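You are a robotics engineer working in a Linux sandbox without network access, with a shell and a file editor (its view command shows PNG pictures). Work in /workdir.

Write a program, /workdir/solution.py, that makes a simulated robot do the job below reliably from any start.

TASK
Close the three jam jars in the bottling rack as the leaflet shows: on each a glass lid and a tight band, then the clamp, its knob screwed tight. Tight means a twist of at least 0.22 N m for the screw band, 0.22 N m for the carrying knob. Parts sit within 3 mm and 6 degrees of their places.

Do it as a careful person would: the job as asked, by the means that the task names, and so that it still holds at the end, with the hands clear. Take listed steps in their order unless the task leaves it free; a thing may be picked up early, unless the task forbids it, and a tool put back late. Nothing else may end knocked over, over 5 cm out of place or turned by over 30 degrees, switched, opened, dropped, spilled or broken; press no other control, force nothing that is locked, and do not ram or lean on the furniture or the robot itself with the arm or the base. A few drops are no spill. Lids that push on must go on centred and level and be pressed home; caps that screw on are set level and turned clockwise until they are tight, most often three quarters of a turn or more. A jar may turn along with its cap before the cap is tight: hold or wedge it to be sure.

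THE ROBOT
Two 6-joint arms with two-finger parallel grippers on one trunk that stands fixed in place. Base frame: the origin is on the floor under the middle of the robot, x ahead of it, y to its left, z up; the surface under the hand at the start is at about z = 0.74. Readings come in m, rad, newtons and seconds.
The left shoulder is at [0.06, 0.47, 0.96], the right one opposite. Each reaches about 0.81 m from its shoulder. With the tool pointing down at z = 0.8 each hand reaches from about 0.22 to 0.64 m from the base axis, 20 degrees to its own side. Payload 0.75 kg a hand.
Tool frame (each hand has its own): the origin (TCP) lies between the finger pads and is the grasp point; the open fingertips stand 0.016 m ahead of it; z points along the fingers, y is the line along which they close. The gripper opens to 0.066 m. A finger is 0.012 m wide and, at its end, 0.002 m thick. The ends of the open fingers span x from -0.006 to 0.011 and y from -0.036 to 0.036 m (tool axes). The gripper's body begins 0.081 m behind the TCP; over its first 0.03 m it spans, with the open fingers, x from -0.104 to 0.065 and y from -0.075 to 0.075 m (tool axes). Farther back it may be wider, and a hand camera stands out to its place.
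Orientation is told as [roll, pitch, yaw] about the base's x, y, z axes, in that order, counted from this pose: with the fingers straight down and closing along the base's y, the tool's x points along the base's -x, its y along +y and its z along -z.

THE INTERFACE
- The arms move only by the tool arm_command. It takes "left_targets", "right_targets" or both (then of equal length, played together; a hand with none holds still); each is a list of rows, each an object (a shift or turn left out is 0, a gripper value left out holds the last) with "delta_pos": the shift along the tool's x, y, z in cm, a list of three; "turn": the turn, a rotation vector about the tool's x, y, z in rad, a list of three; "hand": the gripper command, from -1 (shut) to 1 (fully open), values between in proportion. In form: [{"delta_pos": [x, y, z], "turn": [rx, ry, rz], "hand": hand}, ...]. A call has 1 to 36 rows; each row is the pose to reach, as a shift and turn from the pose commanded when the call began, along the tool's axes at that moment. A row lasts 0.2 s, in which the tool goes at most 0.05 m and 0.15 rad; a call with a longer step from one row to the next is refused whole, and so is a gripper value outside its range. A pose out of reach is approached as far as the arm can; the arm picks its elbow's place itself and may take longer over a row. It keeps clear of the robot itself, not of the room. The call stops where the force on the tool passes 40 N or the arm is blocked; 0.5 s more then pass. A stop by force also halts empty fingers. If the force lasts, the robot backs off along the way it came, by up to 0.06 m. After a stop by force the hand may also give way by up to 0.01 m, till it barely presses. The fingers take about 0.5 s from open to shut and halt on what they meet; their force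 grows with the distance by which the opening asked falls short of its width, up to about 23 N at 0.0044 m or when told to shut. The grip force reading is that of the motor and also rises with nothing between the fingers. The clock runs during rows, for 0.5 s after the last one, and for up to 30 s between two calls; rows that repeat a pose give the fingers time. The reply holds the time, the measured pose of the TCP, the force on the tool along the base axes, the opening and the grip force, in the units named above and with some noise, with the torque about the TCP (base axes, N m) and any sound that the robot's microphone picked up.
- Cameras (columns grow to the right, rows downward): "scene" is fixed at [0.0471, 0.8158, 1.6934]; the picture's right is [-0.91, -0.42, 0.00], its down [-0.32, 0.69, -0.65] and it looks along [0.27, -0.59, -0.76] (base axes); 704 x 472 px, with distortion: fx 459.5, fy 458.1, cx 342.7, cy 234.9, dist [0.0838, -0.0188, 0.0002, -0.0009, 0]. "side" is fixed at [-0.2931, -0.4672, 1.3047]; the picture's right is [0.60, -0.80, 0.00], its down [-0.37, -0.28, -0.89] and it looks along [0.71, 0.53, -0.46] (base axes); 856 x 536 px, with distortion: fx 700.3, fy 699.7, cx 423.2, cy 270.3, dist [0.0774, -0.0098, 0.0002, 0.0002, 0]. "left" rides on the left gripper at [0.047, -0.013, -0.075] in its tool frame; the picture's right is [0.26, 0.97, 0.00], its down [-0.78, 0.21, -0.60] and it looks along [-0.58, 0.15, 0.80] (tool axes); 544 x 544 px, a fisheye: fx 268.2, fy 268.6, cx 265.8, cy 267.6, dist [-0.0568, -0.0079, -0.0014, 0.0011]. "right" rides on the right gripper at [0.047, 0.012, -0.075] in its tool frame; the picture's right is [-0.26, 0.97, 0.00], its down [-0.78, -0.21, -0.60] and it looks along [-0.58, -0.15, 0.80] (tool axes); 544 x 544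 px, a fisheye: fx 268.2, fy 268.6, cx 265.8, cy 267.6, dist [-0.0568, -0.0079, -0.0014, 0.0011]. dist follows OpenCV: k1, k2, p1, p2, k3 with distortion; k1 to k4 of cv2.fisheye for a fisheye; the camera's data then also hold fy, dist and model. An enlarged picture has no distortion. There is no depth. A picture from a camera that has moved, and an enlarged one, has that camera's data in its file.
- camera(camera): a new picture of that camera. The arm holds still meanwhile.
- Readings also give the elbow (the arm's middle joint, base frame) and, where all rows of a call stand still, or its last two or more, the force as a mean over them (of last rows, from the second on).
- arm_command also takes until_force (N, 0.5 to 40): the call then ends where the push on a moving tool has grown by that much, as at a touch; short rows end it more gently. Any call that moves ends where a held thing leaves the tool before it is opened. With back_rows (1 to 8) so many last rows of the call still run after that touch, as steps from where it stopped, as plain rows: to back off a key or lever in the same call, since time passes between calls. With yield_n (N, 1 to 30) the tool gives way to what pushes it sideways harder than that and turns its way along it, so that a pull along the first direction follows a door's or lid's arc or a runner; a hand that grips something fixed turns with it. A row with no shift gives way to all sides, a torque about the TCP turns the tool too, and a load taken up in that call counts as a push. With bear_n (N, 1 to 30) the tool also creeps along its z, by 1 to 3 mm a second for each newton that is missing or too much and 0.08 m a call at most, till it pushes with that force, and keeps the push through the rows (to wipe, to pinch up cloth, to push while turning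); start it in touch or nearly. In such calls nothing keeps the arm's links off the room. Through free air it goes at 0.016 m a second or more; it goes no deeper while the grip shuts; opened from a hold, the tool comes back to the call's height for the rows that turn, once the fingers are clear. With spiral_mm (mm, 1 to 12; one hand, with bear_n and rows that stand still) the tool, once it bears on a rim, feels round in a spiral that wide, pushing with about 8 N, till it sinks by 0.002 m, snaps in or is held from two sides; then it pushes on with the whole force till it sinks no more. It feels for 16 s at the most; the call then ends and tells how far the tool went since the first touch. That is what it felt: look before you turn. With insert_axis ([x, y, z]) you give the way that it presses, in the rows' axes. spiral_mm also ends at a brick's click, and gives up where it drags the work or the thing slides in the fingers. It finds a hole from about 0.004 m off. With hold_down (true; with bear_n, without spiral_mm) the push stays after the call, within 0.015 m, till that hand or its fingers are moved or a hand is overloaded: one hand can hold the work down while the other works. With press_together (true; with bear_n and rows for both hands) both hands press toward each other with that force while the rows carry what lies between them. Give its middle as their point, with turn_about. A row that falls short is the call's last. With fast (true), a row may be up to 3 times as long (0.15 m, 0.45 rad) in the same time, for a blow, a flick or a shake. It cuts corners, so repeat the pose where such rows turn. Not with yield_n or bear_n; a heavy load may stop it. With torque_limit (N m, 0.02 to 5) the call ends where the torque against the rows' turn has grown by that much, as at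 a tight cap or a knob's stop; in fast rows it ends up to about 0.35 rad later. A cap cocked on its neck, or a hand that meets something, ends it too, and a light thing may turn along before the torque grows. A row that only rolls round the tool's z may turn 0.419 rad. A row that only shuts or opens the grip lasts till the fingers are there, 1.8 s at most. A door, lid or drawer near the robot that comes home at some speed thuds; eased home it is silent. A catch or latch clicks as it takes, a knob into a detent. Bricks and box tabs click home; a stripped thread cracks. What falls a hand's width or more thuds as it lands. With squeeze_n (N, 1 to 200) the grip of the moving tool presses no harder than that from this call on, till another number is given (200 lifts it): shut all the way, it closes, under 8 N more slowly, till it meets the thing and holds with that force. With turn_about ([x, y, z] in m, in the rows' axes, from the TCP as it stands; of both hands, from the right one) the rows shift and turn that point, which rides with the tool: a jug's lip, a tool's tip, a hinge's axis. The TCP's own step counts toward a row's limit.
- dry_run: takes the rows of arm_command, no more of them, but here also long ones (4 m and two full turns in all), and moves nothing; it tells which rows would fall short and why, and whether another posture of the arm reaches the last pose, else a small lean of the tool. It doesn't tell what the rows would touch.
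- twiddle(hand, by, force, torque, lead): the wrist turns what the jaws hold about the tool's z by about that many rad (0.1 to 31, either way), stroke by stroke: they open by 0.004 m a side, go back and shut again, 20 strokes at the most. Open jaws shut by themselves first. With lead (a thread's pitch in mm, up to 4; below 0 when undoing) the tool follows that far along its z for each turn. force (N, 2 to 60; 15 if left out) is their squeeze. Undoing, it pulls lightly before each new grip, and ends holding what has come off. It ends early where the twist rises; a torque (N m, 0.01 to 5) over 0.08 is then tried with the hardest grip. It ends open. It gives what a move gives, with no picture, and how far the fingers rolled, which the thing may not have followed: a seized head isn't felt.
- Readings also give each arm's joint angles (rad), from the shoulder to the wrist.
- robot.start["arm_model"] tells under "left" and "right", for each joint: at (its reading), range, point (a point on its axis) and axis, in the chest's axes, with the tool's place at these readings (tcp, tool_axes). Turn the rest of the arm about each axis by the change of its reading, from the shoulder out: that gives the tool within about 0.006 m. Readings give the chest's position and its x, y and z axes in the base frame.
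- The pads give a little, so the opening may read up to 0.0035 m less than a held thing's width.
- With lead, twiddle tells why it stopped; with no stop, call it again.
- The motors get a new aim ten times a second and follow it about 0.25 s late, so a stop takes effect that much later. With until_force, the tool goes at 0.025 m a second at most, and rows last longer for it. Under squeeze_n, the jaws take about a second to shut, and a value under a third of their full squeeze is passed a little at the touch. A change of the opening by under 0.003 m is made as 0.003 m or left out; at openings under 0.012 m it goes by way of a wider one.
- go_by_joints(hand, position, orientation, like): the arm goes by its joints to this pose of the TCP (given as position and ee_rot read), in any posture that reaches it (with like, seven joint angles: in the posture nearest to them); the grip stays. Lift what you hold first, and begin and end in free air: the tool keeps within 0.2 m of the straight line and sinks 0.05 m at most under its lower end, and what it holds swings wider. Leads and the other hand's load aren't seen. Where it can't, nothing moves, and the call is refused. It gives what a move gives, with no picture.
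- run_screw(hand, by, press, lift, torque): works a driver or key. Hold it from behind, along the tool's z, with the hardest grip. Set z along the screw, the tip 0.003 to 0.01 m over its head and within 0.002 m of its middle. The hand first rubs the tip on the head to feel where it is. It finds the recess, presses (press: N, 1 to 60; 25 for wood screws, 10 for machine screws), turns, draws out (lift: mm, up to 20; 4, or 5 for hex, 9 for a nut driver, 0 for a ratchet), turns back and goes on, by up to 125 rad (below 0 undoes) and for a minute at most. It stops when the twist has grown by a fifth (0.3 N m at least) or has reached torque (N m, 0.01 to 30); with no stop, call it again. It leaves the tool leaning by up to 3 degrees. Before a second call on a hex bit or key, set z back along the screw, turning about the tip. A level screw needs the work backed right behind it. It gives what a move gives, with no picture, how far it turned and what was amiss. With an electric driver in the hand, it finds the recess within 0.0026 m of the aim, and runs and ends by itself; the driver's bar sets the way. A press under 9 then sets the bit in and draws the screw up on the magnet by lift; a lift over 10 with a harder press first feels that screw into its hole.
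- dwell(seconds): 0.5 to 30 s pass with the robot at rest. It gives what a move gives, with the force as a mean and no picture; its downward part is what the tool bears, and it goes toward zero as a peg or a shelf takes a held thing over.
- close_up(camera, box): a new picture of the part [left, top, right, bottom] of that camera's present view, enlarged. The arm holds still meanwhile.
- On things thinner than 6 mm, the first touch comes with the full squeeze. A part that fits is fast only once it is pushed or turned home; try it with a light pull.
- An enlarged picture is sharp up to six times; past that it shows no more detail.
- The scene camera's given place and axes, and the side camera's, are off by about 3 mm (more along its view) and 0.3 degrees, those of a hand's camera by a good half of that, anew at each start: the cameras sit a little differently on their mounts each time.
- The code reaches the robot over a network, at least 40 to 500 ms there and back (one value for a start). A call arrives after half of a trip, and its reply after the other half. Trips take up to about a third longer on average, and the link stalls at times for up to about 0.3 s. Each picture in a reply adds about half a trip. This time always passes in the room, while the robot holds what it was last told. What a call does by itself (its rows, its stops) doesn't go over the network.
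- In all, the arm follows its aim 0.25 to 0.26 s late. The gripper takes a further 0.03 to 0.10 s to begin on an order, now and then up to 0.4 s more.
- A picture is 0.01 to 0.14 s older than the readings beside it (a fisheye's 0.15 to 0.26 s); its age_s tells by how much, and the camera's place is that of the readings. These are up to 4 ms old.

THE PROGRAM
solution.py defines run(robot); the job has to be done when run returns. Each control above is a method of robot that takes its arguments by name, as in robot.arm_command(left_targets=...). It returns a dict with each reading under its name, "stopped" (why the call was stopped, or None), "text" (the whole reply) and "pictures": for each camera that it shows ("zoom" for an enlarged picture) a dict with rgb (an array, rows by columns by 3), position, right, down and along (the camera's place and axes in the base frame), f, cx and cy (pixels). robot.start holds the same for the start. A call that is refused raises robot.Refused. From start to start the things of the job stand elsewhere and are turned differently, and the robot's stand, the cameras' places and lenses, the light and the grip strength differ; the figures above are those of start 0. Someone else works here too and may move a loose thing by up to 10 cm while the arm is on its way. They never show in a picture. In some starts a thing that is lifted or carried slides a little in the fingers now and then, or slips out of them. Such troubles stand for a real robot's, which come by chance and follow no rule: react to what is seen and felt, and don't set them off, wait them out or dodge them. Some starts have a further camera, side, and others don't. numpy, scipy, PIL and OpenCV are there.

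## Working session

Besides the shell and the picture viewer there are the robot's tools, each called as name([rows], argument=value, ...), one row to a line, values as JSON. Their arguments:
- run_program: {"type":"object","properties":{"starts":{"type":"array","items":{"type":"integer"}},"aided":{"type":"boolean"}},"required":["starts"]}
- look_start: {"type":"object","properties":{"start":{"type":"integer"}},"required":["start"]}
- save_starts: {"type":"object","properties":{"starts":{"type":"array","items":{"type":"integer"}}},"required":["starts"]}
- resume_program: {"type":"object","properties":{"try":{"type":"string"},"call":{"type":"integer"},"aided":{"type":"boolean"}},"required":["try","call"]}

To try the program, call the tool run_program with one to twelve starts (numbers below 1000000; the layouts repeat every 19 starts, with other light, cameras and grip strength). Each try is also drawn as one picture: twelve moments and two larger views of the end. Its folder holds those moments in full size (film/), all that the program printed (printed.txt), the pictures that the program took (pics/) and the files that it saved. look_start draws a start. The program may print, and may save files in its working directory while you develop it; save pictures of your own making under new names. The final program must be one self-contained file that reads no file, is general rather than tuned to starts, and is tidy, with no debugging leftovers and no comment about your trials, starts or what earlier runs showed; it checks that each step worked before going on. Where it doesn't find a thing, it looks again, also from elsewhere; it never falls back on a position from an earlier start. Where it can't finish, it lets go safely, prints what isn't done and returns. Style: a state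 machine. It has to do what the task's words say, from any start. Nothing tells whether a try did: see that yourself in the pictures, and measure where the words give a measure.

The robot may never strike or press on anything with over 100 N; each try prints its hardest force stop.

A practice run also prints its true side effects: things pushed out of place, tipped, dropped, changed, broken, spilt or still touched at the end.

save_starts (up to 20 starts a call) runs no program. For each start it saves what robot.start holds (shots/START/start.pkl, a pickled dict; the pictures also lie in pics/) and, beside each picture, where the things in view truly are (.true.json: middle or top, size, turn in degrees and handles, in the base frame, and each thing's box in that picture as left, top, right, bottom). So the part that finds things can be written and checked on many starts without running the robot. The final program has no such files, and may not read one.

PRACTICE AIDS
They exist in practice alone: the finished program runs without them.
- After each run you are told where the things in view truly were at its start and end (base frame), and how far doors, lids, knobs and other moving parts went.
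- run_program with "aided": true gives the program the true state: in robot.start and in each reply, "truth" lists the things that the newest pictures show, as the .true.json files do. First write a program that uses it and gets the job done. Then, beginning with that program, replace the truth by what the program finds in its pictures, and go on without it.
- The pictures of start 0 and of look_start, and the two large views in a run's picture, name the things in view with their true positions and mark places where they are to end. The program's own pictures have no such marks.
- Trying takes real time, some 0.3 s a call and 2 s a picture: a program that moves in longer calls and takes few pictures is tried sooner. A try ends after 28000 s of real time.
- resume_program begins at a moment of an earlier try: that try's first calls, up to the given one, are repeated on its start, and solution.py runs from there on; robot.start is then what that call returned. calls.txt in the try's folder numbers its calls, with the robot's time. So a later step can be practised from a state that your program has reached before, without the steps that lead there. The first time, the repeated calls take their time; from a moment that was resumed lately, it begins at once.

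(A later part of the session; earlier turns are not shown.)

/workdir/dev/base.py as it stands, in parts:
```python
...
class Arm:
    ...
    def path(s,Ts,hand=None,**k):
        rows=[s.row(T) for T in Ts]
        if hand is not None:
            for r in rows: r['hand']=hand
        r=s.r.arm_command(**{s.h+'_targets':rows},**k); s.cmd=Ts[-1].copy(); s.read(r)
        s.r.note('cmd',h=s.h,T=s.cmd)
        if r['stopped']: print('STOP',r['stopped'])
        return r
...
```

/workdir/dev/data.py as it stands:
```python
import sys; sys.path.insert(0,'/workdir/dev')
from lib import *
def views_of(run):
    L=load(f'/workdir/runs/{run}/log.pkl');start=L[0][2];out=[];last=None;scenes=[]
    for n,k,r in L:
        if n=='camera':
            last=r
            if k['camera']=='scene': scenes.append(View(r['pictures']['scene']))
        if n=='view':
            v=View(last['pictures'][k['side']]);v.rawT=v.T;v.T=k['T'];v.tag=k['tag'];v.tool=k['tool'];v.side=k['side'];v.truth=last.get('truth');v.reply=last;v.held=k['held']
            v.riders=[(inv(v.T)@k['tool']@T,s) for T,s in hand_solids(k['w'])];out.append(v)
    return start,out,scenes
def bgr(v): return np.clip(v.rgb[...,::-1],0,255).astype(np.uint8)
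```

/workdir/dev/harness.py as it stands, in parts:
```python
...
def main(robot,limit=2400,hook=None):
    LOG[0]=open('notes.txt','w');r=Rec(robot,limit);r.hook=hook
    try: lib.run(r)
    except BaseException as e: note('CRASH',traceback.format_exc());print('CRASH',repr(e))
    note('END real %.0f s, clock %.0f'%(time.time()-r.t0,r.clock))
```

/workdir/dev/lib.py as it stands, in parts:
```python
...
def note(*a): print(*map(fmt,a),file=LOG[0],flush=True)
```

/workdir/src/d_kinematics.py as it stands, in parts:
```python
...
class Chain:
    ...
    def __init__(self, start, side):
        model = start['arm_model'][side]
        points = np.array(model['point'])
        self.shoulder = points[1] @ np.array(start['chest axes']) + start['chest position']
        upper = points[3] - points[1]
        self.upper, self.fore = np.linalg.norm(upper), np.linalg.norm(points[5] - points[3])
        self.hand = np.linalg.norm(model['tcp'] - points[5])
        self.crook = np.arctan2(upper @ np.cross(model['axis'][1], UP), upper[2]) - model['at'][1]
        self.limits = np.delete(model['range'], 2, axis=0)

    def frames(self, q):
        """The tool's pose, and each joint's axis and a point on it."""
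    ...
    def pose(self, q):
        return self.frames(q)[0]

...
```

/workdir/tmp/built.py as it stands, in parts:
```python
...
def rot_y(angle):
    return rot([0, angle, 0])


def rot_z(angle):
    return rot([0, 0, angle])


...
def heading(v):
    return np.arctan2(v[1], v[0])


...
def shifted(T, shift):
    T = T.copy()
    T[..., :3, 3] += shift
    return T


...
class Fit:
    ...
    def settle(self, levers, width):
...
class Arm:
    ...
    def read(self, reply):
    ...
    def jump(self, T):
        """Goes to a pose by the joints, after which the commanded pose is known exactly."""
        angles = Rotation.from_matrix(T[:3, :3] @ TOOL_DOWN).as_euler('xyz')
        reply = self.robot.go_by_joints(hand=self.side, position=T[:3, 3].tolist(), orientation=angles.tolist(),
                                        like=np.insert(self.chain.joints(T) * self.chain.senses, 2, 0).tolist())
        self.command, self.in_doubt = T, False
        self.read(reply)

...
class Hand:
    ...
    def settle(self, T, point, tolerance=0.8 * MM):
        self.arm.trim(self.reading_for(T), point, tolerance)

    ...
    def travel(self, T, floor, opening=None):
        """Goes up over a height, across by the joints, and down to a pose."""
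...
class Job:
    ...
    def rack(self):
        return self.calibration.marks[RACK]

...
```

```bash
cd /workdir; python3 - <<'E'
import re
p='src/d_kinematics.py';s=open(p).read()
s=s.replace("""        self.limits = np.delete(model['range'], 2, axis=0)
""","""        self.limits = np.delete(model['range'], 2, axis=0)
        self.senses = np.where([1, 0, 0, 1, 0, 1], np.sign(model['axis'][0][2]), 1)
""")
open(p,'w').write(s)
E
cat > solution.py <<'E'
import sys,os; sys.path.insert(0,'/workdir/dev')
import harness
from lib import *
S=int(os.getcwd().split('start')[-1]) if 'start' in os.getcwd() else -1
def hook(job,state):
    if state.name=='SURVEY': job.seats=job.seats[-2:]
    if state.name=='CHOOSE' and abs(job.rack.T[1,3]+0.05)<0.02:
        hand=job.hand;arm=hand.arm;rng=np.random.default_rng(0)
        T=pose(rot_z(heading(job.rack.middle-hand.chain.shoulder))@rot_y(-0.5)@TOOL_DOWN,job.rack.middle+[-0.05,0.12,0.09])
        hand.travel(T,job.safe_height)
        for mode in (0,1):
            for i in range(5):
                q=arm.q;t=job.robot.clock
                arm.jump(arm.command) if mode else arm.send([arm.command])
                note('still',mode,arm.q-q,job.robot.clock-t)
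        send=arm.send
        for mode in (0,1,0,1):
            arm.send=(lambda c,opening=None,**k: arm.jump(c[-1])) if mode else send
            for i in range(10):
                G=shifted(T,rng.normal(size=3)*[.002,.002,.0005]);t=job.robot.clock;n=job.robot.n
                hand.settle(G,UP*FINGER_TIP,0.5*MM);note('   mode',mode,job.robot.n-n,job.robot.clock-t)
        raise SystemExit
def run(robot): harness.main(robot,1000,hook)
E
time python3 dev/plans.py 100 101 102 104 110 95 113 2>&1 | cut -c1-170
```

```text
===== 100 5 47 s 11 ['jar(346 301 777) t0 <err(-3.7 -1.6 -3.7) t13 y5.9>']
jar(591 389 789) t0  cost 0.1 left h63 lean12  2s
jar(346 301 777) t0  cost 0.0 left h63 lean0  2s
jar(727 223 780) t52  cost 1.7 left h34 lean96 VIA (281 74 765) t90 15s
lid(369 412 747) t0  cost 0.2 left h7 lean-18  1s
lid(463 420 753) t31  cost 0.3 left h7 lean-12  0s
lid(692 384 754) t43  cost 2.0 left h7 lean60  2s
band(341 -62 750) t0  cost 0.2 left h7 lean12   stroke left lean 16 51..-3 1s
band(455 -134 761) t0  cost 1.3 left h7 lean42   stroke left lean 8 30..-75 1s
band(464 -219 757) t23  cost 0.4 right h7 lean24   stroke left lean 0 -27..-120 1s
clamp(581 -118 760) t0  cost 0.9 right h8 lean42  0s
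knob(387 -227 757) t0  cost 1.1 right h21 lean42   stroke left lean 8 66..-66 1s
===== 101 6 26 s 11 []
jar(592 234 789) t0  cost 0.4 left h63 lean24  1s
jar(601 337 789) t0  cost 0.0 left h63 lean0  1s
jar(744 210 764) t92  cost 5.0 left h14 lean144 VIA (305 191 765) t90 7s
lid(515 268 759) t0  cost 0.3 left h7 lean24  1s
lid(344 339 747) t0  cost 0.0 left h7 lean-6  1s
lid(442 367 754) t36  cost 0.3 left h7 lean36  0s
band(331 -96 750) t0  cost 0.3 left h7 lean24   stroke left lean 24 39..9 1s
band(330 -180 749) t0  cost 1.0 left h7 lean36   stroke left lean 12 36..-72 1s
band(504 -219 762) t0  cost 0.1 right h7 lean12   stroke right lean 20 51..-51 1s
clamp(604 -150 760) t0  cost 0.5 right h8 lean30  0s
knob(405 211 769) t0  cost 0.1 left h21 lean12   stroke left lean 20 57..-57 0s
===== 102 7 30 s 11 ['band(371 -123 754) t21 <err(0.4 -0.5 -4.4) t19>']
jar(460 265 789) t0  cost 0.1 left h63 lean12  2s
jar(651 193 789) t0  cost 0.3 left h63 lean24  1s
jar(313 285 763) t89  cost 1.0 left h34 lean-96 VIA (305 141 765) t90 14s
lid(572 384 759) t0  cost 0.1 left h7 lean12  1s
lid(494 369 759) t0  cost 0.0 left h7 lean0  1s
lid(651 269 759) t0  cost 0.2 left h7 lean12  0s
band(371 -123 754) t21  cost 0.2 right h7 lean-18 VIA (305 75 740) t0  stroke left lean 16 51..-3 6s
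band(516 -220 757) t23  cost 0.3 right h7 lean-12 VIA (305 75 740) t0  stroke left lean 8 30..-75 3s
band(436 -219 756) t24  cost 0.5 right h7 lean24   stroke left lean 0 -27..-120 1s
clamp(603 -100 760) t0  cost 1.0 right h8 lean42  0s
knob(357 -19.7 757) t0  cost 0.0 left h21 lean6   stroke left lean 8 66..-66 1s
===== 104 9 28 s 11 []
jar(479 331 789) t0  cost 0.2 left h63 lean12  2s
jar(665 364 789) t0  cost 0.1 left h63 lean12  1s
jar(745 224 765) t91  cost 2.7 left h34 lean138 VIA (305 34 765) t90 11s
lid(583 359 759) t0  cost 0.1 left h7 lean12  1s
lid(401 336 759) t0  cost 0.0 left h7 lean0  1s
lid(458 420 754) t32  cost 0.3 left h7 lean18  0s
band(432 -81 761) t0  cost 0.4 left h7 lean24   stroke left lean 16 51..-3 1s
band(515 -165 761) t0  cost 0.0 right h7 lean0 VIA (305 -0.0 740) t0  stroke left lean 8 30..-75 4s
band(413 -194 762) t0  cost 0.3 right h7 lean24   stroke left lean 0 -27..-120 1s
clamp(604 -100 760) t0  cost 1.0 right h8 lean42  0s
knob(345 -134 757) t0  cost 0.4 left h21 lean24   stroke left lean 8 66..-66 1s
===== 110 15 29 s 11 []
jar(351 244 781) t14  cost 0.8 left h63 lean36  2s
jar(525 168 789) t0  cost 0.0 left h63 lean6  1s
jar(753 316 764) t88  cost 2.2 left h34 lean132 VIA (305 34 765) t90 11s
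lid(599 242 759) t0  cost 0.8 left h7 lean36  1s
lid(352 177 746) t0  cost 0.0 left h7 lean6  1s
lid(656 95 759) t0  cost 0.9 left h7 lean36  0s
band(509 -239 762) t0  cost 0.7 right h7 lean36   stroke right lean 44 -24..-45 1s
band(341 -144 749) t0  cost 0.7 right h7 lean30   stroke left lean 8 39..-66 1s
band(370 -321 755) t15  cost 0.1 right h7 lean-12   stroke right lean 16 72..-45 1s
clamp(664 -182 760) t0  cost 0.6 right h8 lean30  0s
knob(390 -241 769) t0  cost 0.3 right h21 lean24   stroke left lean 32 48..-48 1s
===== 95 0 38 s 11 []
jar(352 192 781) t16  cost 0.7 left h63 lean36  2s
jar(503 269 789) t0  cost 0.0 left h63 lean6  1s
jar(644 95 789) t0  cost 0.7 left h63 lean36  0s
lid(379 277 754) t40  cost 0.7 left h7 lean36  1s
lid(537 152 759) t0  cost 0.0 left h7 lean6  0s
lid(692 294 755) t37  cost 1.1 left h7 lean60  0s
band(527 -169 761) t0  cost 0.7 right h7 lean36   stroke left lean 44 45..24 1s
band(439 -224 761) t0  cost 0.7 right h7 lean30   stroke left lean 8 39..-66 1s
band(347 -278 750) t0  cost 0.1 right h7 lean-6   stroke right lean 16 72..-45 1s
clamp(676 -245 760) t0  cost 0.5 right h8 lean24  0s
knob(357 -171 757) t0  cost 0.3 right h21 lean24   stroke right lean 32 48..-48 0s
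===== 113 18 30 s 11 []
jar(445 245 789) t0  cost 0.0 left h63 lean0 VIA (280 100 740) t0 5s
jar(356 237 777) t0  cost 0.1 left h63 lean12  1s
jar(661 149 789) t0  cost 1.1 left h63 lean42  0s
lid(360 96 746) t0  cost 1.0 right h7 lean30  1s
lid(540 164 759) t0  cost 0.1 left h7 lean12  0s
lid(693 249 755) t37  cost 1.3 left h7 lean60  0s
band(397 -367 756) t19  cost 0.3 right h7 lean24   stroke right lean 24 -9..-39 1s
band(500 -240 761) t0  cost 0.2 right h7 lean18   stroke left lean 20 51..-51 1s
band(430 -210 761) t0  cost 0.0 right h7 lean0   stroke right lean 12 72..-36 1s
clamp(604 -250 760) t0  cost 0.1 right h8 lean12  0s
knob(508 -306 769) t0  cost 0.1 right h21 lean12   stroke right lean 20 57..-57 0s
448 0.5791926383972168
real	5m57.515s
user	8m23.097s
sys	0m3.519s
```

run_program(starts=[217,226,227], aided=true)

```text
start 217: the program ran to its end; ended at 771 s after 355 calls; force stops 0; side effects: none; picture: runs/012_start217/film.png
truly, at the start (base frame, m): plum jam jar middle [0.342, 0.145, 0.777], turned 160.0 degrees; glass lid middle [0.446, 0.253, 0.759], turned -134.0 degrees; plum jam jar middle [0.665, 0.141, 0.789], turned 164.0 degrees; glass lid middle [0.35, 0.309, 0.747], turned -109.0 degrees; plum jam jar middle [0.633, 0.296, 0.789], turned -153.0 degrees; glass lid middle [0.452, 0.138, 0.759], turned -16.0 degrees; three-armed clamp middle [0.646, -0.211, 0.76], turned 10.0 degrees; screw band middle [0.433, -0.307, 0.762], turned 54.0 degrees; screw band middle [0.331, -0.112, 0.75], turned -111.0 degrees; screw band middle [0.405, -0.22, 0.762], turned 113.0 degrees; carrying knob middle [0.477, -0.163, 0.769], turned -47.0 degrees; bottling rack middle [0.495, 0.0, 0.814], turned -90.0 degrees; preserving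 board middle [0.535, 0.0, 0.746], turned -90.0 degrees
truly, at the end (base frame, m): plum jam jar middle [0.342, 0.145, 0.777], turned 160.0 degrees; glass lid middle [0.446, 0.253, 0.759], turned -134.0 degrees; plum jam jar middle [0.665, 0.141, 0.789], turned 164.0 degrees; glass lid middle [0.35, 0.309, 0.747], turned -109.0 degrees; plum jam jar middle [0.633, 0.296, 0.789], turned -153.0 degrees; glass lid middle [0.452, 0.138, 0.759], turned -16.0 degrees; three-armed clamp middle [0.485, 0.012, 0.856], turned 27.0 degrees; screw band middle [0.433, -0.307, 0.762], turned 54.0 degrees; screw band middle [0.331, -0.112, 0.75], turned -111.0 degrees; screw band middle [0.405, -0.22, 0.762], turned 113.0 degrees; carrying knob middle [0.492, 0.0, 0.881], turned 2.0 degrees
truly, parts that move: linen top drawer slides from 0 (shut) to 230 (open) mm: 0 at the start, 0 to 0 on the way, 0 at the end
pick: the knob is not where it was
the jars are closed and clamped

start 226: the program ran to its end; ended at 1038 s after 503 calls; force stops 0; side effects: bottling knob is still touched; picture: runs/012_start226/film.png
truly, at the start (base frame, m): plum jam jar middle [0.356, 0.357, 0.777], turned -144.0 degrees; glass lid middle [0.452, 0.427, 0.75], turned 107.0 degrees; plum jam jar middle [0.681, 0.226, 0.789], turned 90.0 degrees; glass lid middle [0.441, 0.302, 0.759], turned -88.0 degrees; plum jam jar middle [0.622, 0.355, 0.789], turned -33.0 degrees; glass lid middle [0.53, 0.268, 0.759], turned -45.0 degrees; three-armed clamp middle [0.618, -0.1, 0.76], turned -90.0 degrees; screw band middle [0.358, -0.194, 0.75], turned -71.0 degrees; screw band middle [0.491, -0.197, 0.762], turned 82.0 degrees; screw band middle [0.355, -0.101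, 0.75], turned 7.0 degrees; carrying knob middle [0.471, -0.119, 0.769], turned -40.0 degrees; bottling rack middle [0.495, 0.1, 0.814], turned -90.0 degrees; preserving board middle [0.535, 0.1, 0.746], turned -90.0 degrees
truly, at the end (base frame, m): plum jam jar middle [0.356, 0.357, 0.777], turned -144.0 degrees; glass lid middle [0.452, 0.428, 0.75], turned 107.0 degrees; plum jam jar middle [0.681, 0.226, 0.789], turned 90.0 degrees; glass lid middle [0.441, 0.302, 0.759], turned -88.0 degrees; plum jam jar middle [0.622, 0.355, 0.789], turned -33.0 degrees; glass lid middle [0.53, 0.268, 0.759], turned -45.0 degrees; three-armed clamp middle [0.507, 0.099, 0.856], turned -95.0 degrees; screw band middle [0.358, -0.194, 0.75], turned -71.0 degrees; screw band middle [0.491, -0.197, 0.762], turned 82.0 degrees; screw band middle [0.355, -0.101, 0.75], turned 7.0 degrees; carrying knob middle [0.491, 0.1, 0.884], turned 119.0 degrees; bottling rack middle [0.491, 0.1, 0.814], turned -93.0 degrees; preserving board middle [0.535, 0.1, 0.746], turned -90.0 degrees; pastry board middle [0.53, 0.1, 0.534], turned -90.0 degrees; jam batch leaflet middle [0.868, 0.17, 0.873], turned -89.0 degrees; gingerbread wall middle [0.48, 0.345, 0.564], turned -90.0 degrees
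truly, parts that move: linen top drawer slides from 0 (shut) to 230 (open) mm: 0 at the start, 0 to 0 on the way, 0 at the end
pick: the fingers do not get down to the clamp
pick: the fingers do not get down to the clamp
pick: the fingers do not get down to the clamp
pick: the fingers do not get down to the clamp
pick: the fingers do not get down to the clamp
pick: the fingers do not get down to the clamp
pick: the fingers do not get down to the clamp
pick: the fingers do not get down to the clamp
pick: the fingers do not get down to the clamp
pick: the fingers do not get down to the clamp
pick: the fingers do not get down to the clamp
pick: the fingers do not get down to the clamp
CRASH SystemExit('time limit')

start 227: the program ran to its end; ended at 322 s after 227 calls; force stops 0; side effects: none; picture: runs/012_start227/film.png
truly, at the start (base frame, m): plum jam jar middle [0.355, 0.236, 0.777], turned -87.0 degrees; glass lid middle [0.693, 0.249, 0.755], turned -144.0 degrees; plum jam jar middle [0.661, 0.149, 0.789], turned -105.0 degrees; glass lid middle [0.36, 0.095, 0.747], turned -20.0 degrees; plum jam jar middle [0.445, 0.244, 0.789], turned -81.0 degrees; glass lid middle [0.54, 0.163, 0.759], turned -6.0 degrees; three-armed clamp middle [0.618, -0.25, 0.76], turned -90.0 degrees; screw band middle [0.43, -0.21, 0.762], turned -90.0 degrees; screw band middle [0.5, -0.24, 0.762], turned -178.0 degrees; screw band middle [0.397, -0.366, 0.757], turned 98.0 degrees; carrying knob middle [0.508, -0.306, 0.769], turned -19.0 degrees; bottling rack middle [0.495, -0.05, 0.814], turned -90.0 degrees; preserving board middle [0.535, -0.05, 0.746], turned -90.0 degrees; forked tree half middle [0.39, -0.215, 0.572], turned -90.0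 degrees; pointed tree half middle [0.39, -0.318, 0.579], turned -90.0 degrees; chocolate chimney middle [0.458, -0.258, 0.552], turned -90.0 degrees
truly, at the end (base frame, m): plum jam jar middle [0.355, 0.236, 0.777], turned -87.0 degrees; glass lid middle [0.693, 0.249, 0.755], turned -144.0 degrees; plum jam jar middle [0.661, 0.149, 0.789], turned -105.0 degrees; glass lid middle [0.36, 0.095, 0.747], turned -20.0 degrees; plum jam jar middle [0.445, 0.244, 0.789], turned -81.0 degrees; glass lid middle [0.54, 0.163, 0.759], turned -6.0 degrees; three-armed clamp middle [0.618, -0.25, 0.76], turned -90.0 degrees; screw band middle [0.43, -0.21, 0.762], turned -90.0 degrees; screw band middle [0.5, -0.24, 0.762], turned -178.0 degrees; screw band middle [0.397, -0.366, 0.757], turned 98.0 degrees; carrying knob middle [0.508, -0.306, 0.769], turned -19.0 degrees; bottling rack middle [0.495, -0.05, 0.814], turned -90.0 degrees; preserving board middle [0.535, -0.05, 0.746], turned -90.0 degrees; jam batch leaflet middle [0.831, -0.011, 0.873], turned -88.0 degrees; pastry board middle [0.53, -0.05, 0.534], turned -90.0 degrees; forked tree half middle [0.39, -0.215, 0.572], turned -90.0 degrees
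truly, parts that move: linen top drawer slides from 0 (shut) to 230 (open) mm: 0 at the start, 0 to 0 on the way, 0 at the end
CRASH SystemExit()
```

```bash
cd /workdir; grep -v "cand\|look #" runs/012_start217/notes.txt | cut -c1-230 | awk 'NR<75 || NR>175' | head -170
```

```text
LOCATE t=0 #0
   resync #1
   resync #4
rack 0.47 board 0.52
board(536 -8.4 746) t0 rack(496 -7.0 814) t0
SURVEY t=9 #7
board(534 -4.4 746) t0 <err(-1.3 -4.4 0.0) t0 y-0.0> rack(494 -4.3 814) t0 <err(-1.0 -4.3 0.0) t0 y0.0>
CHOOSE t=128 #45
 route clamp(650 -233 760) t0 <err(2.0 -2.1 -0.2) t0 y-0.3> 0.31 right h8 lean24 (494 -4.3 848)
PICK t=128 #45
  measure n159 q0.44 x2.6 (-1.6 3.5 -0.4 4.6 -9.8 8.8) clamp(648 -229 759) t1 <err(0.4 1.4 -0.6) t0 y0.2>
  settle (0.3 0.0 0.0) #52
  down (0.3 0.3 1.7) (-1.6 -0.2 7.0)
  settle (1.4 0.6 1.3) #58
  shut 23.90 (1.4 1.0 1.6) clamp(648 -229 759) t1 <err(-1.0 1.5 -0.6) t0 y2.2>
  measure n94 q0.40 x3.9 (0.1 0.5 0.6 31 9.0 -66) clamp(647 -229 783) t2 <err(0.7 2.5 -0.3) t0 y1.3>
PLACE t=179 #61
  place cost 0.31
  measure n94 q0.36 x0.1 (0.0 -0.1 0.1 -7.2 6.1 -5.2) clamp(494 -4.9 905) t1 <err(0.6 1.0 0.6) t2 y0.7>
  settle (-0.4 0.4 -0.1) #65
  measure n96 q0.36 x0.2 (-0.5 -0.3 0.3 -11.0 -4.9 -5.5) clamp(494 -4.4 889) t0 <err(-0.6 1.5 0.3) t2 y0.8>
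  hover (-0.1 -0.2 34)
  measure n70 q0.37 x1.9 (0.6 -0.0 0.5 -41 42 -37) clamp(495 -3.5 856) t3 <err(0.8 1.4 0.4) t1 y-1.0>
  down (0.9 0.5 0.9) (-5.8 -5.6 6.2)
INSPECT t=199 #72
  measure n150 q0.38 x0.9 (1.5 -0.0 0.6 15.2 5.2 33) clamp(496 -4.3 856) t1 <err(0.1 0.6 0.1) t0 y0.9>
  seated (1.4 0.1 0.6) 0.92
CHOOSE t=199 #73
 route knob(477 -168 768) t0 <err(1.0 -1.2 -1.2) t0> 0.31 right h21 lean24 (494 -4.3 871)
PICK t=199 #73
  measure n65 q0.00 x0.0 (0.0 -0.0 0.0 0.0 -0.0 -0.0) knob(477 -169 768) t0 <err(26 76 -1.2) t0>
!!! SETBACK the knob is not where it was
RECOVER t=207 #75
CHOOSE t=214 #79
SEARCH t=214 #79
CHOOSE t=229 #85
 route knob(451 -245 769) t0 <err(-0.4 -0.6 -0.2) t0> 0.32 right h21 lean24 (494 -4.4 871)
PICK t=229 #85
  measure n76 q0.78 x0.3 (0.3 -0.3 0.0 7.5 -6.9 -24) knob(451 -245 769) t1 <err(-0.0 -1.0 -0.2) t0>
  settle (-1.2 0.5 0.1) #89
  down (1.5 0.8 0.6) (2.4 2.3 5.7)
  settle (0.8 0.5 -0.5) #91
  shut 34.60 (-0.6 -0.4 -1.3) knob(451 -245 769) t1 <err(1.0 -1.0 -0.2) t0>
  measure n64 q0.73 x0.8 (-1.2 0.7 0.5 -9.2 7.7 -13.4) knob(451 -244 802) t1 <err(0.8 -0.8 -0.5) t1>
PLACE t=251 #94
  place cost 0.17
  measure n65 q0.68 x0.3 (-0.3 -0.1 0.1 -1.8 2.0 -19.4) knob(492 -4.9 914) t1 <err(-0.8 0.5 -1.0) t0>
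  settle (-0.5 -1.0 -4.2) #103
  measure n68 q0.70 x0.0 (-0.1 0.1 0.0 0.3 -0.7 -3.4) knob(494 -5.1 895) t0 <err(-0.8 0.2 -1.0) t0>
  hover (-0.1 -0.9 7.0)
  measure n71 q0.72 x0.0 (-0.0 0.0 0.0 -0.9 0.9 -1.9) knob(495 -3.3 890) t0 <err(-0.5 1.0 -0.9) t0>
  down (0.3 1.0 2.1) (0.6 2.1 8.4)
INSPECT t=278 #110
  measure n75 q0.74 x0.5 (-0.7 0.4 -0.5 14.0 11.0 32) knob(494 -3.8 888) t1 <err(-0.4 0.5 -0.5) t0>
  seated (-0.9 0.6 -0.5) 1.02
CHOOSE t=278 #111
TIGHTEN t=278 #111
 stroke left 28.00 45.00 -45.00
  measure n78 q0.77 x0.5 (-0.6 -0.0 -0.5 -5.0 3.5 2.4) knob(494 -4.5 887) t0 <err(-0.1 -0.2 -0.5) t0>
  settle (-0.4 -0.2 -2.9) #121
  measure n86 q0.76 x0.3 (-0.3 0.3 -0.2 -4.7 7.3 -11.2) knob(494 -4.2 888) t0 <err(-0.1 0.1 -0.4) t0>
  measure n85 q0.63 x0.3 (-0.4 0.3 0.1 -9.9 -3.0 -22) knob(494 -4.3 888) t1 <err(-0.4 0.1 -0.3) t0>
  settle (0.5 -1.4 0.1) #125
  turn 0: 15 w34.6 Mz 0.15 lag -0.3 (20 -27 0.3) (0.9 -0.1 0.5) knob(494 -4.5 888) t0 <err(-0.2 -0.2 -0.4) t0> clamp(495 -4.6 856) t0 <err(-1.0 1.3 -0.5) t0 y-0.9>
  turn 0: 30 w34.6 Mz 0.14 lag -0.0 (18.6 -25 0.1) (0.8 -0.3 0.7) knob(494 -4.5 888) t0 <err(-0.2 -0.2 -0.4) t0> clamp(495 -4.6 856) t0 <err(-1.0 1.3 -0.5) t0 y-0.9>
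  turn 0: 45 w34.6 Mz 0.05 lag -0.5 (18.3 -23 -2.6) (0.7 -0.3 0.5) knob(494 -4.5 888) t0 <err(-0.2 -0.2 -0.5) t0> clamp(495 -4.6 856) t0 <err(-1.0 0.3 -0.5) t0 y-0.9>
  turn 0: 60 w34.6 Mz 0.10 lag -0.1 (-17.3 17.9 0.3) (0.5 -0.4 0.1) knob(494 -4.5 887) t0 <err(-0.2 -0.2 -0.5) t0> clamp(495 -4.6 856) t0 <err(-1.0 0.3 -0.5) t0 y-0.9>
  turn 0: 75 w34.6 Mz 0.10 lag 0.1 (-19.5 16.3 1.2) (0.1 -0.6 0.1) knob(494 -4.5 887) t0 <err(-0.2 -0.2 -0.6) t0> clamp(495 -4.6 856) t0 <err(-1.0 0.3 -0.5) t0 y-0.9>
  turn 0: 90 w34.6 Mz 0.19 lag 0.4 (-22 19.6 0.0) (-0.0 -0.7 0.2) knob(494 -4.5 887) t0 <err(-0.2 -0.2 -0.6) t0> clamp(495 -4.6 856) t0 <err(-1.0 0.3 -0.5) t0 y-0.9>
  settle (-0.0 -0.3 -1.0) #134
  turn 1: 105 w34.6 Mz 0.20 lag 0.9 (17.7 -25 1.4) (0.5 0.0 0.3) knob(494 -4.5 887) t0 <err(-0.2 -0.2 -0.7) t0> clamp(495 -4.6 856) t0 <err(-1.0 1.3 -0.5) t0 y-0.9>
  turn 1: 120 w34.6 Mz 0.14 lag 0.7 (19.5 -25 -0.5) (0.7 -0.1 0.2) knob(494 -4.5 887) t0 <err(-0.2 -0.2 -0.7) t0> clamp(495 -4.6 856) t0 <err(-1.0 1.3 -0.5) t0 y-0.9>
  turn 1: 135 w34.6 Mz 0.00 lag 0.6 (10.8 -13.9 -3.8) (0.1 0.0 0.0) knob(494 -4.5 887) t0 <err(-0.2 -0.2 -0.8) t0> clamp(495 -4.6 856) t0 <err(-1.0 0.3 -0.5) t0 y-0.9>
  turn 1: 150 w34.6 Mz 0.05 lag 0.4 (-19.6 19.0 1.2) (0.3 -0.1 -0.4) knob(494 -4.5 887) t0 <err(-0.2 -0.2 -0.8) t0> clamp(495 -4.6 856) t0 <err(-1.0 0.3 -0.5) t0 y-0.9>
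  turn 15: 1365 w34.2 Mz 0.17 lag 0.1 (20 -27 0.4) (1.1 -0.5 0.9) knob(493 -4.3 883) t0 <err(1.6 0.1 0.1) t0> clamp(494 -4.5 856) t0 <err(2.3 1.7 -0.5) t0 y1.1>
  turn 15: 1380 w34.2 Mz 0.09 lag 0.1 (18.8 -25 0.4) (0.8 -0.9 0.9) knob(493 -4.3 883) t0 <err(1.6 0.1 0.0) t0> clamp(494 -4.5 856) t0 <err(2.3 1.7 -0.5) t0 y1.1>
  turn 15: 1395 w34.2 Mz 0.02 lag 0.4 (16.2 -19.4 -0.3) (0.6 -1.4 0.6) knob(493 -4.3 883) t0 <err(1.6 0.1 -0.0) t0> clamp(494 -4.5 856) t0 <err(2.3 1.7 -0.5) t0 y1.1>
  turn 15: 1410 w34.2 Mz 0.08 lag 0.2 (-15.6 13.9 -0.2) (-0.3 -1.5 0.4) knob(493 -4.3 883) t0 <err(1.6 0.1 -0.1) t0> clamp(494 -4.5 856) t0 <err(2.3 1.7 -0.5) t0 y1.1>
  turn 15: 1425 w34.2 Mz 0.13 lag 0.1 (-18.4 14.8 0.6) (-0.8 -1.9 0.4) knob(493 -4.3 883) t0 <err(1.6 0.1 -0.1) t0> clamp(494 -4.5 856) t0 <err(2.3 1.7 -0.5) t0 y1.1>
  turn 15: 1440 w34.2 Mz 0.15 lag 0.0 (-21 16.4 0.3) (-1.4 -2.2 0.4) knob(493 -4.3 883) t0 <err(1.6 0.1 -0.2) t0> clamp(494 -4.5 856) t0 <err(2.3 1.7 -0.5) t0 y1.1>
  measure n83 q0.56 x0.7 (-0.6 0.1 0.1 -5.0 -7.9 -143) knob(492 -4.1 883) t1 <err(1.0 0.2 -0.1) t0>
  settle (0.9 0.5 -0.6) #275
  turn 16: 1455 w34.2 Mz 0.13 lag -0.4 (20 -29 -0.3) (0.5 -0.0 0.0) knob(492 -4.2 883) t0 <err(1.4 0.1 -0.2) t0> clamp(494 -4.4 856) t0 <err(2.3 0.7 -0.5) t0 y1.1>
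  turn 16: 1470 w34.2 Mz 0.07 lag 0.2 (19.4 -24 -0.5) (0.6 -0.1 -0.2) knob(492 -4.2 883) t0 <err(1.4 0.1 -0.2) t0> clamp(494 -4.4 856) t0 <err(2.3 0.7 -0.5) t0 y1.1>
  turn 16: 1485 w34.2 Mz 0.03 lag 0.3 (17.2 -22 -0.8) (0.4 -0.4 -0.1) knob(492 -4.2 883) t0 <err(1.4 0.1 -0.3) t0> clamp(494 -4.4 856) t0 <err(2.3 0.7 -0.5) t0 y1.1>
  turn 16: 1500 w34.2 Mz 0.06 lag 0.0 (-21 20 0.5) (-0.2 -0.8 -0.4) knob(492 -4.2 883) t0 <err(1.4 0.1 -0.3) t0> clamp(494 -4.4 856) t0 <err(2.3 0.7 -0.5) t0 y1.1>
  turn 16: 1515 w34.2 Mz 0.11 lag -0.4 (-21 18.3 0.7) (-0.3 -0.9 -0.6) knob(492 -4.2 883) t0 <err(1.4 0.1 -0.4) t0> clamp(494 -4.4 856) t0 <err(2.3 0.7 -0.5) t0 y1.1>
  turn 16: 1530 w34.2 Mz 0.19 lag -0.1 (-22 16.7 0.5) (-0.6 -1.0 -0.4) knob(492 -4.2 883) t0 <err(1.4 0.1 -0.4) t0> clamp(494 -4.4 856) t0 <err(2.3 0.7 -0.5) t0 y1.1>
  settle (-0.1 -0.0 -0.3) #284
  turn 17: 1545 w34.2 Mz 0.19 lag 0.1 (16.5 -25 1.5) (0.2 0.2 0.2) knob(492 -4.2 883) t0 <err(1.4 0.1 -0.5) t0> clamp(494 -4.4 856) t0 <err(2.3 0.7 -0.5) t0 y1.1>
  turn 17: 1560 w34.2 Mz 0.11 lag -0.1 (17.8 -24 0.3) (0.0 -0.0 -0.2) knob(492 -4.2 882) t0 <err(1.4 0.1 -0.5) t0> clamp(494 -4.4 856) t0 <err(2.3 0.7 -0.5) t0 y1.1>
  turn 17: 1575 w34.2 Mz 0.02 lag 0.1 (13.2 -16.6 -2.4) (-0.1 0.2 0.0) knob(492 -4.2 882) t0 <err(1.4 0.1 -0.6) t0> clamp(494 -4.4 856) t0 <err(2.3 0.7 -0.5) t0 y1.1>
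  turn 17: 1590 w34.2 Mz 0.08 lag -0.5 (-18.0 17.0 1.5) (-0.4 -0.1 -0.4) knob(492 -4.2 882) t0 <err(1.4 0.1 -0.6) t0> clamp(494 -4.4 856) t0 <err(2.3 0.7 -0.5) t0 y1.1>
  turn 17: 1605 w34.2 Mz 0.08 lag -0.3 (-21 18.6 1.0) (-0.8 -0.6 -0.4) knob(492 -4.2 882) t0 <err(1.4 0.1 -0.7) t0> clamp(494 -4.4 856) t0 <err(2.3 0.7 -0.5) t0 y1.1>
  turn 17: 1620 w34.2 Mz 0.13 lag 0.0 (-22 18.8 -0.6) (-0.7 -0.8 -0.3) knob(492 -4.2 882) t0 <err(1.4 0.1 0.3) t0> clamp(494 -4.4 856) t0 <err(2.3 0.7 -0.5) t0 y1.1>
  settle (-0.6 -0.3 -0.4) #293
  turn 18: 1635 w34.2 Mz 0.16 lag 0.0 (17.7 -26 -0.7) (0.1 0.1 0.1) knob(492 -4.2 882) t0 <err(1.4 0.1 0.2) t0> clamp(494 -4.4 856) t0 <err(2.3 1.7 -0.5) t0 y1.1>
  turn 18: 1650 w34.2 Mz 0.06 lag 0.1 (16.7 -22 -1.8) (0.1 0.2 0.1) knob(492 -4.2 882) t0 <err(1.4 0.1 0.1) t0> clamp(494 -4.4 856) t0 <err(2.3 1.7 -0.5) t0 y1.1>
  turn 18: 1665 w34.2 Mz 0.02 lag 0.3 (8.1 -11.4 -5.5) (-0.1 0.2 0.1) knob(492 -4.2 882) t0 <err(1.4 0.1 0.1) t0> clamp(494 -4.4 856) t0 <err(2.3 0.7 -0.5) t0 y1.1>
  turn 18: 1680 w34.2 Mz 0.09 lag 0.1 (-19.4 19.4 0.2) (-0.3 -0.5 -0.4) knob(492 -4.2 882) t0 <err(1.4 0.1 0.0) t0> clamp(494 -4.4 856) t0 <err(2.3 0.7 -0.5) t0 y1.1>
  turn 18: 1695 w34.2 Mz 0.10 lag -0.0 (-22 19.1 0.6) (-0.5 -0.4 -0.4) knob(492 -4.2 882) t0 <err(1.4 0.1 -0.0) t0> clamp(494 -4.4 856) t0 <err(2.3 0.7 -0.5) t0 y1.1>
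  turn 18: 1710 w34.2 Mz 0.16 lag -0.0 (-22 18.5 -0.3) (-0.9 -0.5 -0.2) knob(492 -4.2 882) t0 <err(1.4 0.1 -0.1) t0> clamp(494 -4.4 856) t0 <err(2.3 0.7 -0.5) t0 y1.1>
  settle (-0.7 -0.3 0.2) #302
  turn 19: 1725 w34.2 Mz 0.18 lag 0.0 (16.2 -25 1.2) (-0.1 -0.0 0.8) knob(492 -4.2 882) t0 <err(1.4 0.1 -0.1) t0> clamp(494 -4.4 856) t0 <err(2.3 1.7 -0.5) t0 y1.1>
  turn 19: 1740 w34.2 Mz 0.11 lag 0.3 (16.6 -22 0.8) (0.1 0.1 0.8) knob(492 -4.2 882) t0 <err(1.4 0.1 -0.2) t0> clamp(494 -4.4 856) t0 <err(2.3 1.7 -0.5) t0 y1.1>
  turn 19: 1755 w34.2 Mz 0.07 lag 0.0 (14.8 -18.7 0.3) (-0.4 0.1 0.6) knob(492 -4.2 882) t0 <err(1.4 0.1 -0.2) t0> clamp(494 -4.4 856) t0 <err(2.3 1.7 -0.5) t0 y1.1>
  turn 19: 1770 w34.2 Mz 0.10 lag -0.3 (-22 21 0.4) (-0.2 -0.3 0.4) knob(492 -4.2 882) t0 <err(1.4 0.1 -0.3) t0> clamp(494 -4.4 856) t0 <err(2.3 1.7 -0.5) t0 y1.1>
  turn 19: 1785 w34.2 Mz 0.13 lag -0.1 (-20 17.0 -0.4) (-0.6 -0.4 0.7) knob(492 -4.2 882) t0 <err(1.4 0.1 -0.3) t0> clamp(494 -4.4 856) t0 <err(2.3 1.7 -0.5) t0 y1.1>
  turn 19: 1800 w34.2 Mz 0.16 lag 0.3 (-23 18.3 -0.2) (-0.7 -0.7 0.5) knob(492 -4.2 882) t0 <err(1.4 0.1 -0.4) t0> clamp(494 -4.4 856) t0 <err(2.3 1.7 -0.5) t0 y1.1>
  measure n72 q0.70 x1.1 (0.2 0.2 0.1 -3.6 -8.3 -237) knob(493 -3.9 882) t1 <err(1.5 0.4 -0.3) t0>
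  settle (0.3 -0.3 0.3) #312
 ## 314 arm_command stopped in row 4 (left hand): the torque grew by the amount asked; the commanded pose is now the measured one
  turn 20: 1815 w34.2 Mz -0.22 lag 7.2 (-13.6 20 -7.2) (-0.2 0.5 0.7) knob(493 -4.1 882) t0 <err(1.5 0.3 -0.4) t0> clamp(494 -4.4 856) t0 <err(2.3 1.8 -0.5) t0 y1.2>
   resync #315
  turn 20: 1830 w34.2 Mz 0.15 lag 0.0 (17.1 -21 1.0) (0.1 -0.0 0.5) knob(493 -4.1 882) t0 <err(1.5 0.3 -0.4) t0> clamp(494 -4.4 856) t0 <err(2.3 1.8 -0.5) t0 y1.2>
  turn 20: 1845 w34.2 Mz 0.07 lag 0.3 (18.4 -22 -0.3) (-0.1 -0.0 0.6) knob(493 -4.1 882) t0 <err(1.5 0.3 -0.5) t0> clamp(494 -4.4 856) t0 <err(2.3 1.8 -0.5) t0 y1.2>
  turn 20: 1860 w34.2 Mz 0.08 lag -0.0 (-19.2 20 0.0) (-0.2 -0.3 0.1) knob(493 -4.1 881) t0 <err(1.5 0.3 -0.5) t0> clamp(494 -4.4 856) t0 <err(2.3 1.8 -0.5) t0 y1.2>
  turn 20: 1875 w34.2 Mz 0.10 lag -0.0 (-22 20 0.3) (-0.5 -0.6 0.3) knob(493 -4.1 881) t0 <err(1.5 0.3 -0.6) t0> clamp(494 -4.4 856) t0 <err(2.3 1.8 -0.5) t0 y1.2>
  turn 20: 1890 w34.2 Mz 0.14 lag -0.2 (-24 20 -1.0) (-0.6 -0.7 0.4) knob(493 -4.1 881) t0 <err(1.5 0.3 -0.6) t0> clamp(494 -4.4 856) t0 <err(2.3 1.8 -0.5) t0 y1.2>
  settle (0.7 -0.7 0.1) #322
  turn 21: 1905 w34.2 Mz 0.14 lag 0.1 (20 -28 0.1) (1.1 -0.1 0.4) knob(493 -4.1 881) t0 <err(1.5 0.3 0.3) t0> clamp(494 -4.4 856) t0 <err(2.3 1.8 -0.5) t0 y1.2>
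  turn 21: 1920 w34.2 Mz 0.10 lag -0.3 (21 -27 -3.2) (0.8 -0.3 0.4) knob(493 -4.1 881) t0 <err(1.5 0.3 0.3) t0> clamp(494 -4.4 856) t0 <err(2.3 1.8 -0.5) t0 y1.2>
  turn 21: 1935 w34.2 Mz 0.04 lag 0.1 (21 -24 -1.7) (0.5 -0.6 0.2) knob(493 -4.1 881) t0 <err(1.5 0.3 0.2) t0> clamp(494 -4.4 856) t0 <err(2.3 1.8 -0.5) t0 y1.2>
  turn 21: 1950 w34.2 Mz 0.04 lag 0.1 (-17.1 15.9 0.4) (-0.0 -0.9 0.1) knob(493 -4.1 881) t0 <err(1.5 0.3 0.2) t0> clamp(494 -4.4 856) t0 <err(3.3 1.8 -0.5) t0 y1.2>
  turn 21: 1965 w34.2 Mz 0.09 lag -0.3 (-20 16.7 -0.3) (-0.5 -1.3 0.2) knob(493 -4.1 881) t0 <err(1.5 0.3 0.1) t0> clamp(494 -4.4 856) t0 <err(3.3 1.8 -0.5) t0 y1.2>
  turn 21: 1980 w34.2 Mz 0.18 lag -0.2 (-23 17.7 0.5) (-0.9 -1.4 0.1) knob(493 -4.1 881) t0 <err(1.5 0.3 0.1) t0> clamp(494 -4.4 856) t0 <err(3.3 1.8 -0.5) t0 y1.2>
  settle (-0.2 0.4 -0.0) #331
 ## 333 arm_command stopped in row 5 (left hand): the torque grew by the amount asked; the commanded pose is now the measured one
  turn 22: 1995 w34.2 Mz -0.25 lag 4.6 (-12.2 19.4 -4.5) (-0.0 0.4 0.7) knob(493 -4.1 881) t0 <err(1.5 0.3 0.0) t0> clamp(494 -4.4 856) t0 <err(3.3 1.8 -0.5) t0 y1.2>
   resync #334
  turn 22: 2010 w34.2 Mz 0.18 lag 0.3 (16.2 -23 1.3) (0.0 0.1 0.5) knob(493 -4.1 881) t0 <err(1.5 0.3 -0.1) t0> clamp(494 -4.4 856) t0 <err(3.3 1.8 -0.5) t0 y1.2>
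  turn 22: 2025 w34.2 Mz 0.08 lag 0.0 (17.2 -20 0.9) (-0.4 0.1 0.6) knob(493 -4.1 881) t0 <err(1.5 0.3 -0.1) t0> clamp(494 -4.4 856) t0 <err(3.3 1.8 -0.5) t0 y1.2>
  turn 22: 2040 w34.2 Mz 0.07 lag 0.1 (-19.0 18.4 -0.2) (-0.4 -0.3 0.4) knob(493 -4.1 881) t0 <err(1.5 0.3 -0.2) t0> clamp(494 -4.4 856) t0 <err(3.3 1.8 -0.5) t0 y1.2>
  turn 22: 2055 w34.2 Mz 0.17 lag -0.2 (-19.1 16.3 0.0) (-0.7 -0.5 0.3) knob(493 -4.1 881) t0 <err(1.5 0.3 -0.2) t0> clamp(494 -4.4 856) t0 <err(3.3 1.8 -0.5) t0 y1.2>
  turn 22: 2070 w34.2 Mz 0.14 lag -0.5 (-25 22 -0.2) (-0.6 -0.9 0.6) knob(493 -4.1 881) t0 <err(1.5 0.3 -0.3) t0> clamp(494 -4.4 856) t0 <err(3.3 1.8 -0.5) t0 y1.2>
  settle (0.1 0.2 0.2) #341
  turn 23: 2085 w34.2 Mz 0.18 lag -0.2 (17.0 -25 0.8) (0.2 0.2 0.7) knob(493 -4.1 881) t0 <err(1.5 0.3 -0.3) t0> clamp(494 -4.4 856) t0 <err(3.3 1.8 -0.5) t0 y1.2>
  turn 23: 2100 w34.2 Mz 0.14 lag -0.4 (16.2 -23 -0.7) (0.2 0.0 0.4) knob(493 -4.1 881) t0 <err(1.5 0.3 -0.4) t0> clamp(494 -4.4 856) t0 <err(3.3 1.8 -0.5) t0 y1.2>
  turn 23: 2115 w34.2 Mz 0.06 lag -0.1 (17.7 -21 -0.4) (-0.2 -0.3 0.6) knob(493 -4.1 881) t0 <err(1.5 0.3 -0.4) t0> clamp(494 -4.4 856) t0 <err(3.3 1.8 -0.5) t0 y1.2>
  turn 23: 2130 w34.2 Mz 0.06 lag -0.0 (-18.7 18.7 -0.9) (-0.4 -0.3 0.2) knob(493 -4.1 881) t0 <err(1.5 0.3 -0.5) t0> clamp(494 -4.4 856) t0 <err(3.3 1.8 -0.5) t0 y1.2>
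  turn 23: 2145 w34.2 Mz 0.19 lag -0.1 (-21 18.6 -0.4) (-0.6 -0.8 0.5) knob(493 -4.1 880) t0 <err(1.5 0.3 -0.5) t0> clamp(494 -4.4 856) t0 <err(3.3 1.8 -0.5) t0 y1.2>
  turn 23: 2160 w34.2 Mz 0.40 lag 0.5 (-19.3 14.6 -0.2) (-0.8 -1.1 0.1) knob(493 -4.1 880) t0 <err(1.5 0.3 -0.6) t0> clamp(494 -4.4 856) t0 <err(3.3 1.8 -0.5) t0 y1.2>
  turn 23: 2164 w34.2 Mz 0.59 lag 1.3 (-24 17.9 -0.2) (-0.8 -1.1 0.2) knob(493 -4.1 880) t0 <err(1.5 0.3 -0.6) t0> clamp(494 -4.4 856) t0 <err(3.3 1.8 -0.5) t0 y1.2>
  turn 23: 2168 w34.2 Mz 0.69 lag 2.0 (-24 19.3 0.8) (-0.9 -1.0 0.5) knob(493 -4.1 880) t0 <err(1.5 0.3 -0.6) t0> clamp(494 -4.4 856) t0 <err(3.3 1.8 -0.5) t0 y1.2>
  measure n79 q0.61 x1.5 (0.1 0.8 -0.1 15.4 10.8 -186) knob(492 -3.1 880) t1 <err(1.4 1.2 -0.7) t0>
CHOOSE t=765 #353
REVIEW t=765 #353
FINISH t=765 #353
END real 908 s, clock 770
```

```bash
cd /workdir; grep -v "cand\|look #" runs/012_start227/notes.txt | cut -c1-150 | paste -sd' ' | sed 's/  */ /g' | fold -w 220
```

```text
LOCATE t=0 #0 resync #1 resync #4 rack 0.44 board 0.46 board(529 -33 746) t0 rack(494 -56 814) t0 SURVEY t=7 #7 board(532 -47 746) t0 <err(-2.9 2.9 0.0) t0 y0.1> rack(493 -47 814) t0 <err(-2.2 2.5 0.0) t0 y0.3> CHOOSE t=
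118 #45 still 0 (-0.6 0.8 -0.5 2.8 1.4 -2.5) 0.80 still 0 (0.1 -0.2 1.5 -0.1 -1.3 0.2) 0.80 still 0 (0.2 1.0 -1.0 -1.1 2.1 1.3) 0.80 still 0 (-0.6 0.0 1.1 0.5 -1.1 -1.0) 0.90 still 0 (0.1 -0.2 1.5 -0.1 -1.3 0.2) 0.80 sti
ll 1 (0.8 0.9 -1.3 -1.7 2.7 0.6) 0.80 still 1 (-0.0 -0.0 1.1 0.0 -1.1 -0.0) 0.90 still 1 (-0.2 -0.5 1.2 0.1 -0.7 -0.3) 0.80 still 1 (-0.7 0.5 -0.0 2.5 0.3 -2.5) 0.80 still 1 (-0.3 0.6 0.5 0.3 -1.1 -0.5) 0.80 settle (0.7 
0.4 0.4) #62 mode 0 5 5.20 settle (-0.1 -0.3 1.1) #67 mode 0 5 5.10 settle (0.1 -0.2 -0.8) #72 mode 0 5 5.20 settle (-0.3 -0.0 -0.8) #77 mode 0 5 5.20 settle (-0.1 -0.8 0.7) #82 mode 0 5 5.20 settle (0.0 -0.4 0.2) #84 mo
de 0 2 2.10 settle (-0.9 0.1 0.1) #89 mode 0 5 5.20 settle (1.0 -0.2 0.7) #94 mode 0 5 5.10 settle (-0.0 0.7 0.1) #99 mode 0 5 5.20 settle (-0.5 0.5 -0.8) #104 mode 0 5 5.10 settle (0.3 -0.0 0.1) #105 mode 1 1 0.90 settl
e (0.1 0.3 -0.3) #107 mode 1 2 1.70 settle (-0.0 -0.2 1.4) #112 mode 1 5 4.20 settle (0.4 0.6 -0.0) #117 mode 1 5 4.30 settle (-0.3 -0.3 0.2) #122 mode 1 5 4.20 settle (-0.1 0.3 -0.2) #123 mode 1 1 0.80 settle (-0.1 0.1 
0.3) #126 mode 1 3 2.60 settle (0.3 0.0 0.0) #131 mode 1 5 4.30 settle (0.3 -0.0 0.1) #136 mode 1 5 4.20 settle (-0.5 -0.2 0.4) #141 mode 1 5 4.30 settle (-0.0 -0.0 -1.2) #146 mode 0 5 5.10 settle (-0.4 -0.9 -0.3) #151 m
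ode 0 5 5.20 settle (-0.1 0.8 -1.4) #156 mode 0 5 5.10 settle (-0.1 0.1 -0.3) #161 mode 0 5 5.20 settle (-1.2 0.1 -0.2) #166 mode 0 5 5.10 settle (-0.2 -0.1 0.2) #169 mode 0 3 3.10 settle (1.2 -1.3 2.8) #174 mode 0 5 5.2
0 settle (0.4 0.3 0.3) #179 mode 0 5 5.10 settle (-0.7 -0.8 -0.3) #184 mode 0 5 5.10 settle (0.7 -1.2 0.9) #189 mode 0 5 5.20 settle (0.2 0.1 -0.2) #190 mode 1 1 0.90 settle (-0.4 0.3 -1.0) #195 mode 1 5 4.20 settle (-0.
1 0.1 0.1) #196 mode 1 1 0.90 settle (0.1 0.5 -1.0) #201 mode 1 5 4.30 settle (-0.7 -0.6 0.8) #206 mode 1 5 4.20 settle (1.1 -0.3 0.8) #211 mode 1 5 4.20 settle (-0.1 0.5 -0.0) #216 mode 1 5 4.20 settle (-0.8 -0.7 0.2) #
221 mode 1 5 4.30 settle (-0.1 0.3 -0.1) #222 mode 1 1 0.80 settle (-1.0 0.8 -1.0) #227 mode 1 5 4.30 CRASH Traceback (most recent call last): File "/workdir/dev/harness.py", line 33, in main try: lib.run(r) ~~~~~~~^^^ F
ile "/workdir/src/j_job.py", line 391, in run Job(robot).run() ~~~~~~~~~~~~~~^^ File "/workdir/src/j_job.py", line 55, in run self.robot.checkpoint(self, state) # dev ~~~~~~~~~~~~~~~~~~~~~^^^^^^^^^^^^^ File "/workdir/dev
/harness.py", line 18, in checkpoint if s.hook: s.hook(job,state) ~~~~~~^^^^^^^^^^^ File "solution.py", line 22, in hook raise SystemExit SystemExit END real 275 s, clock 322
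```

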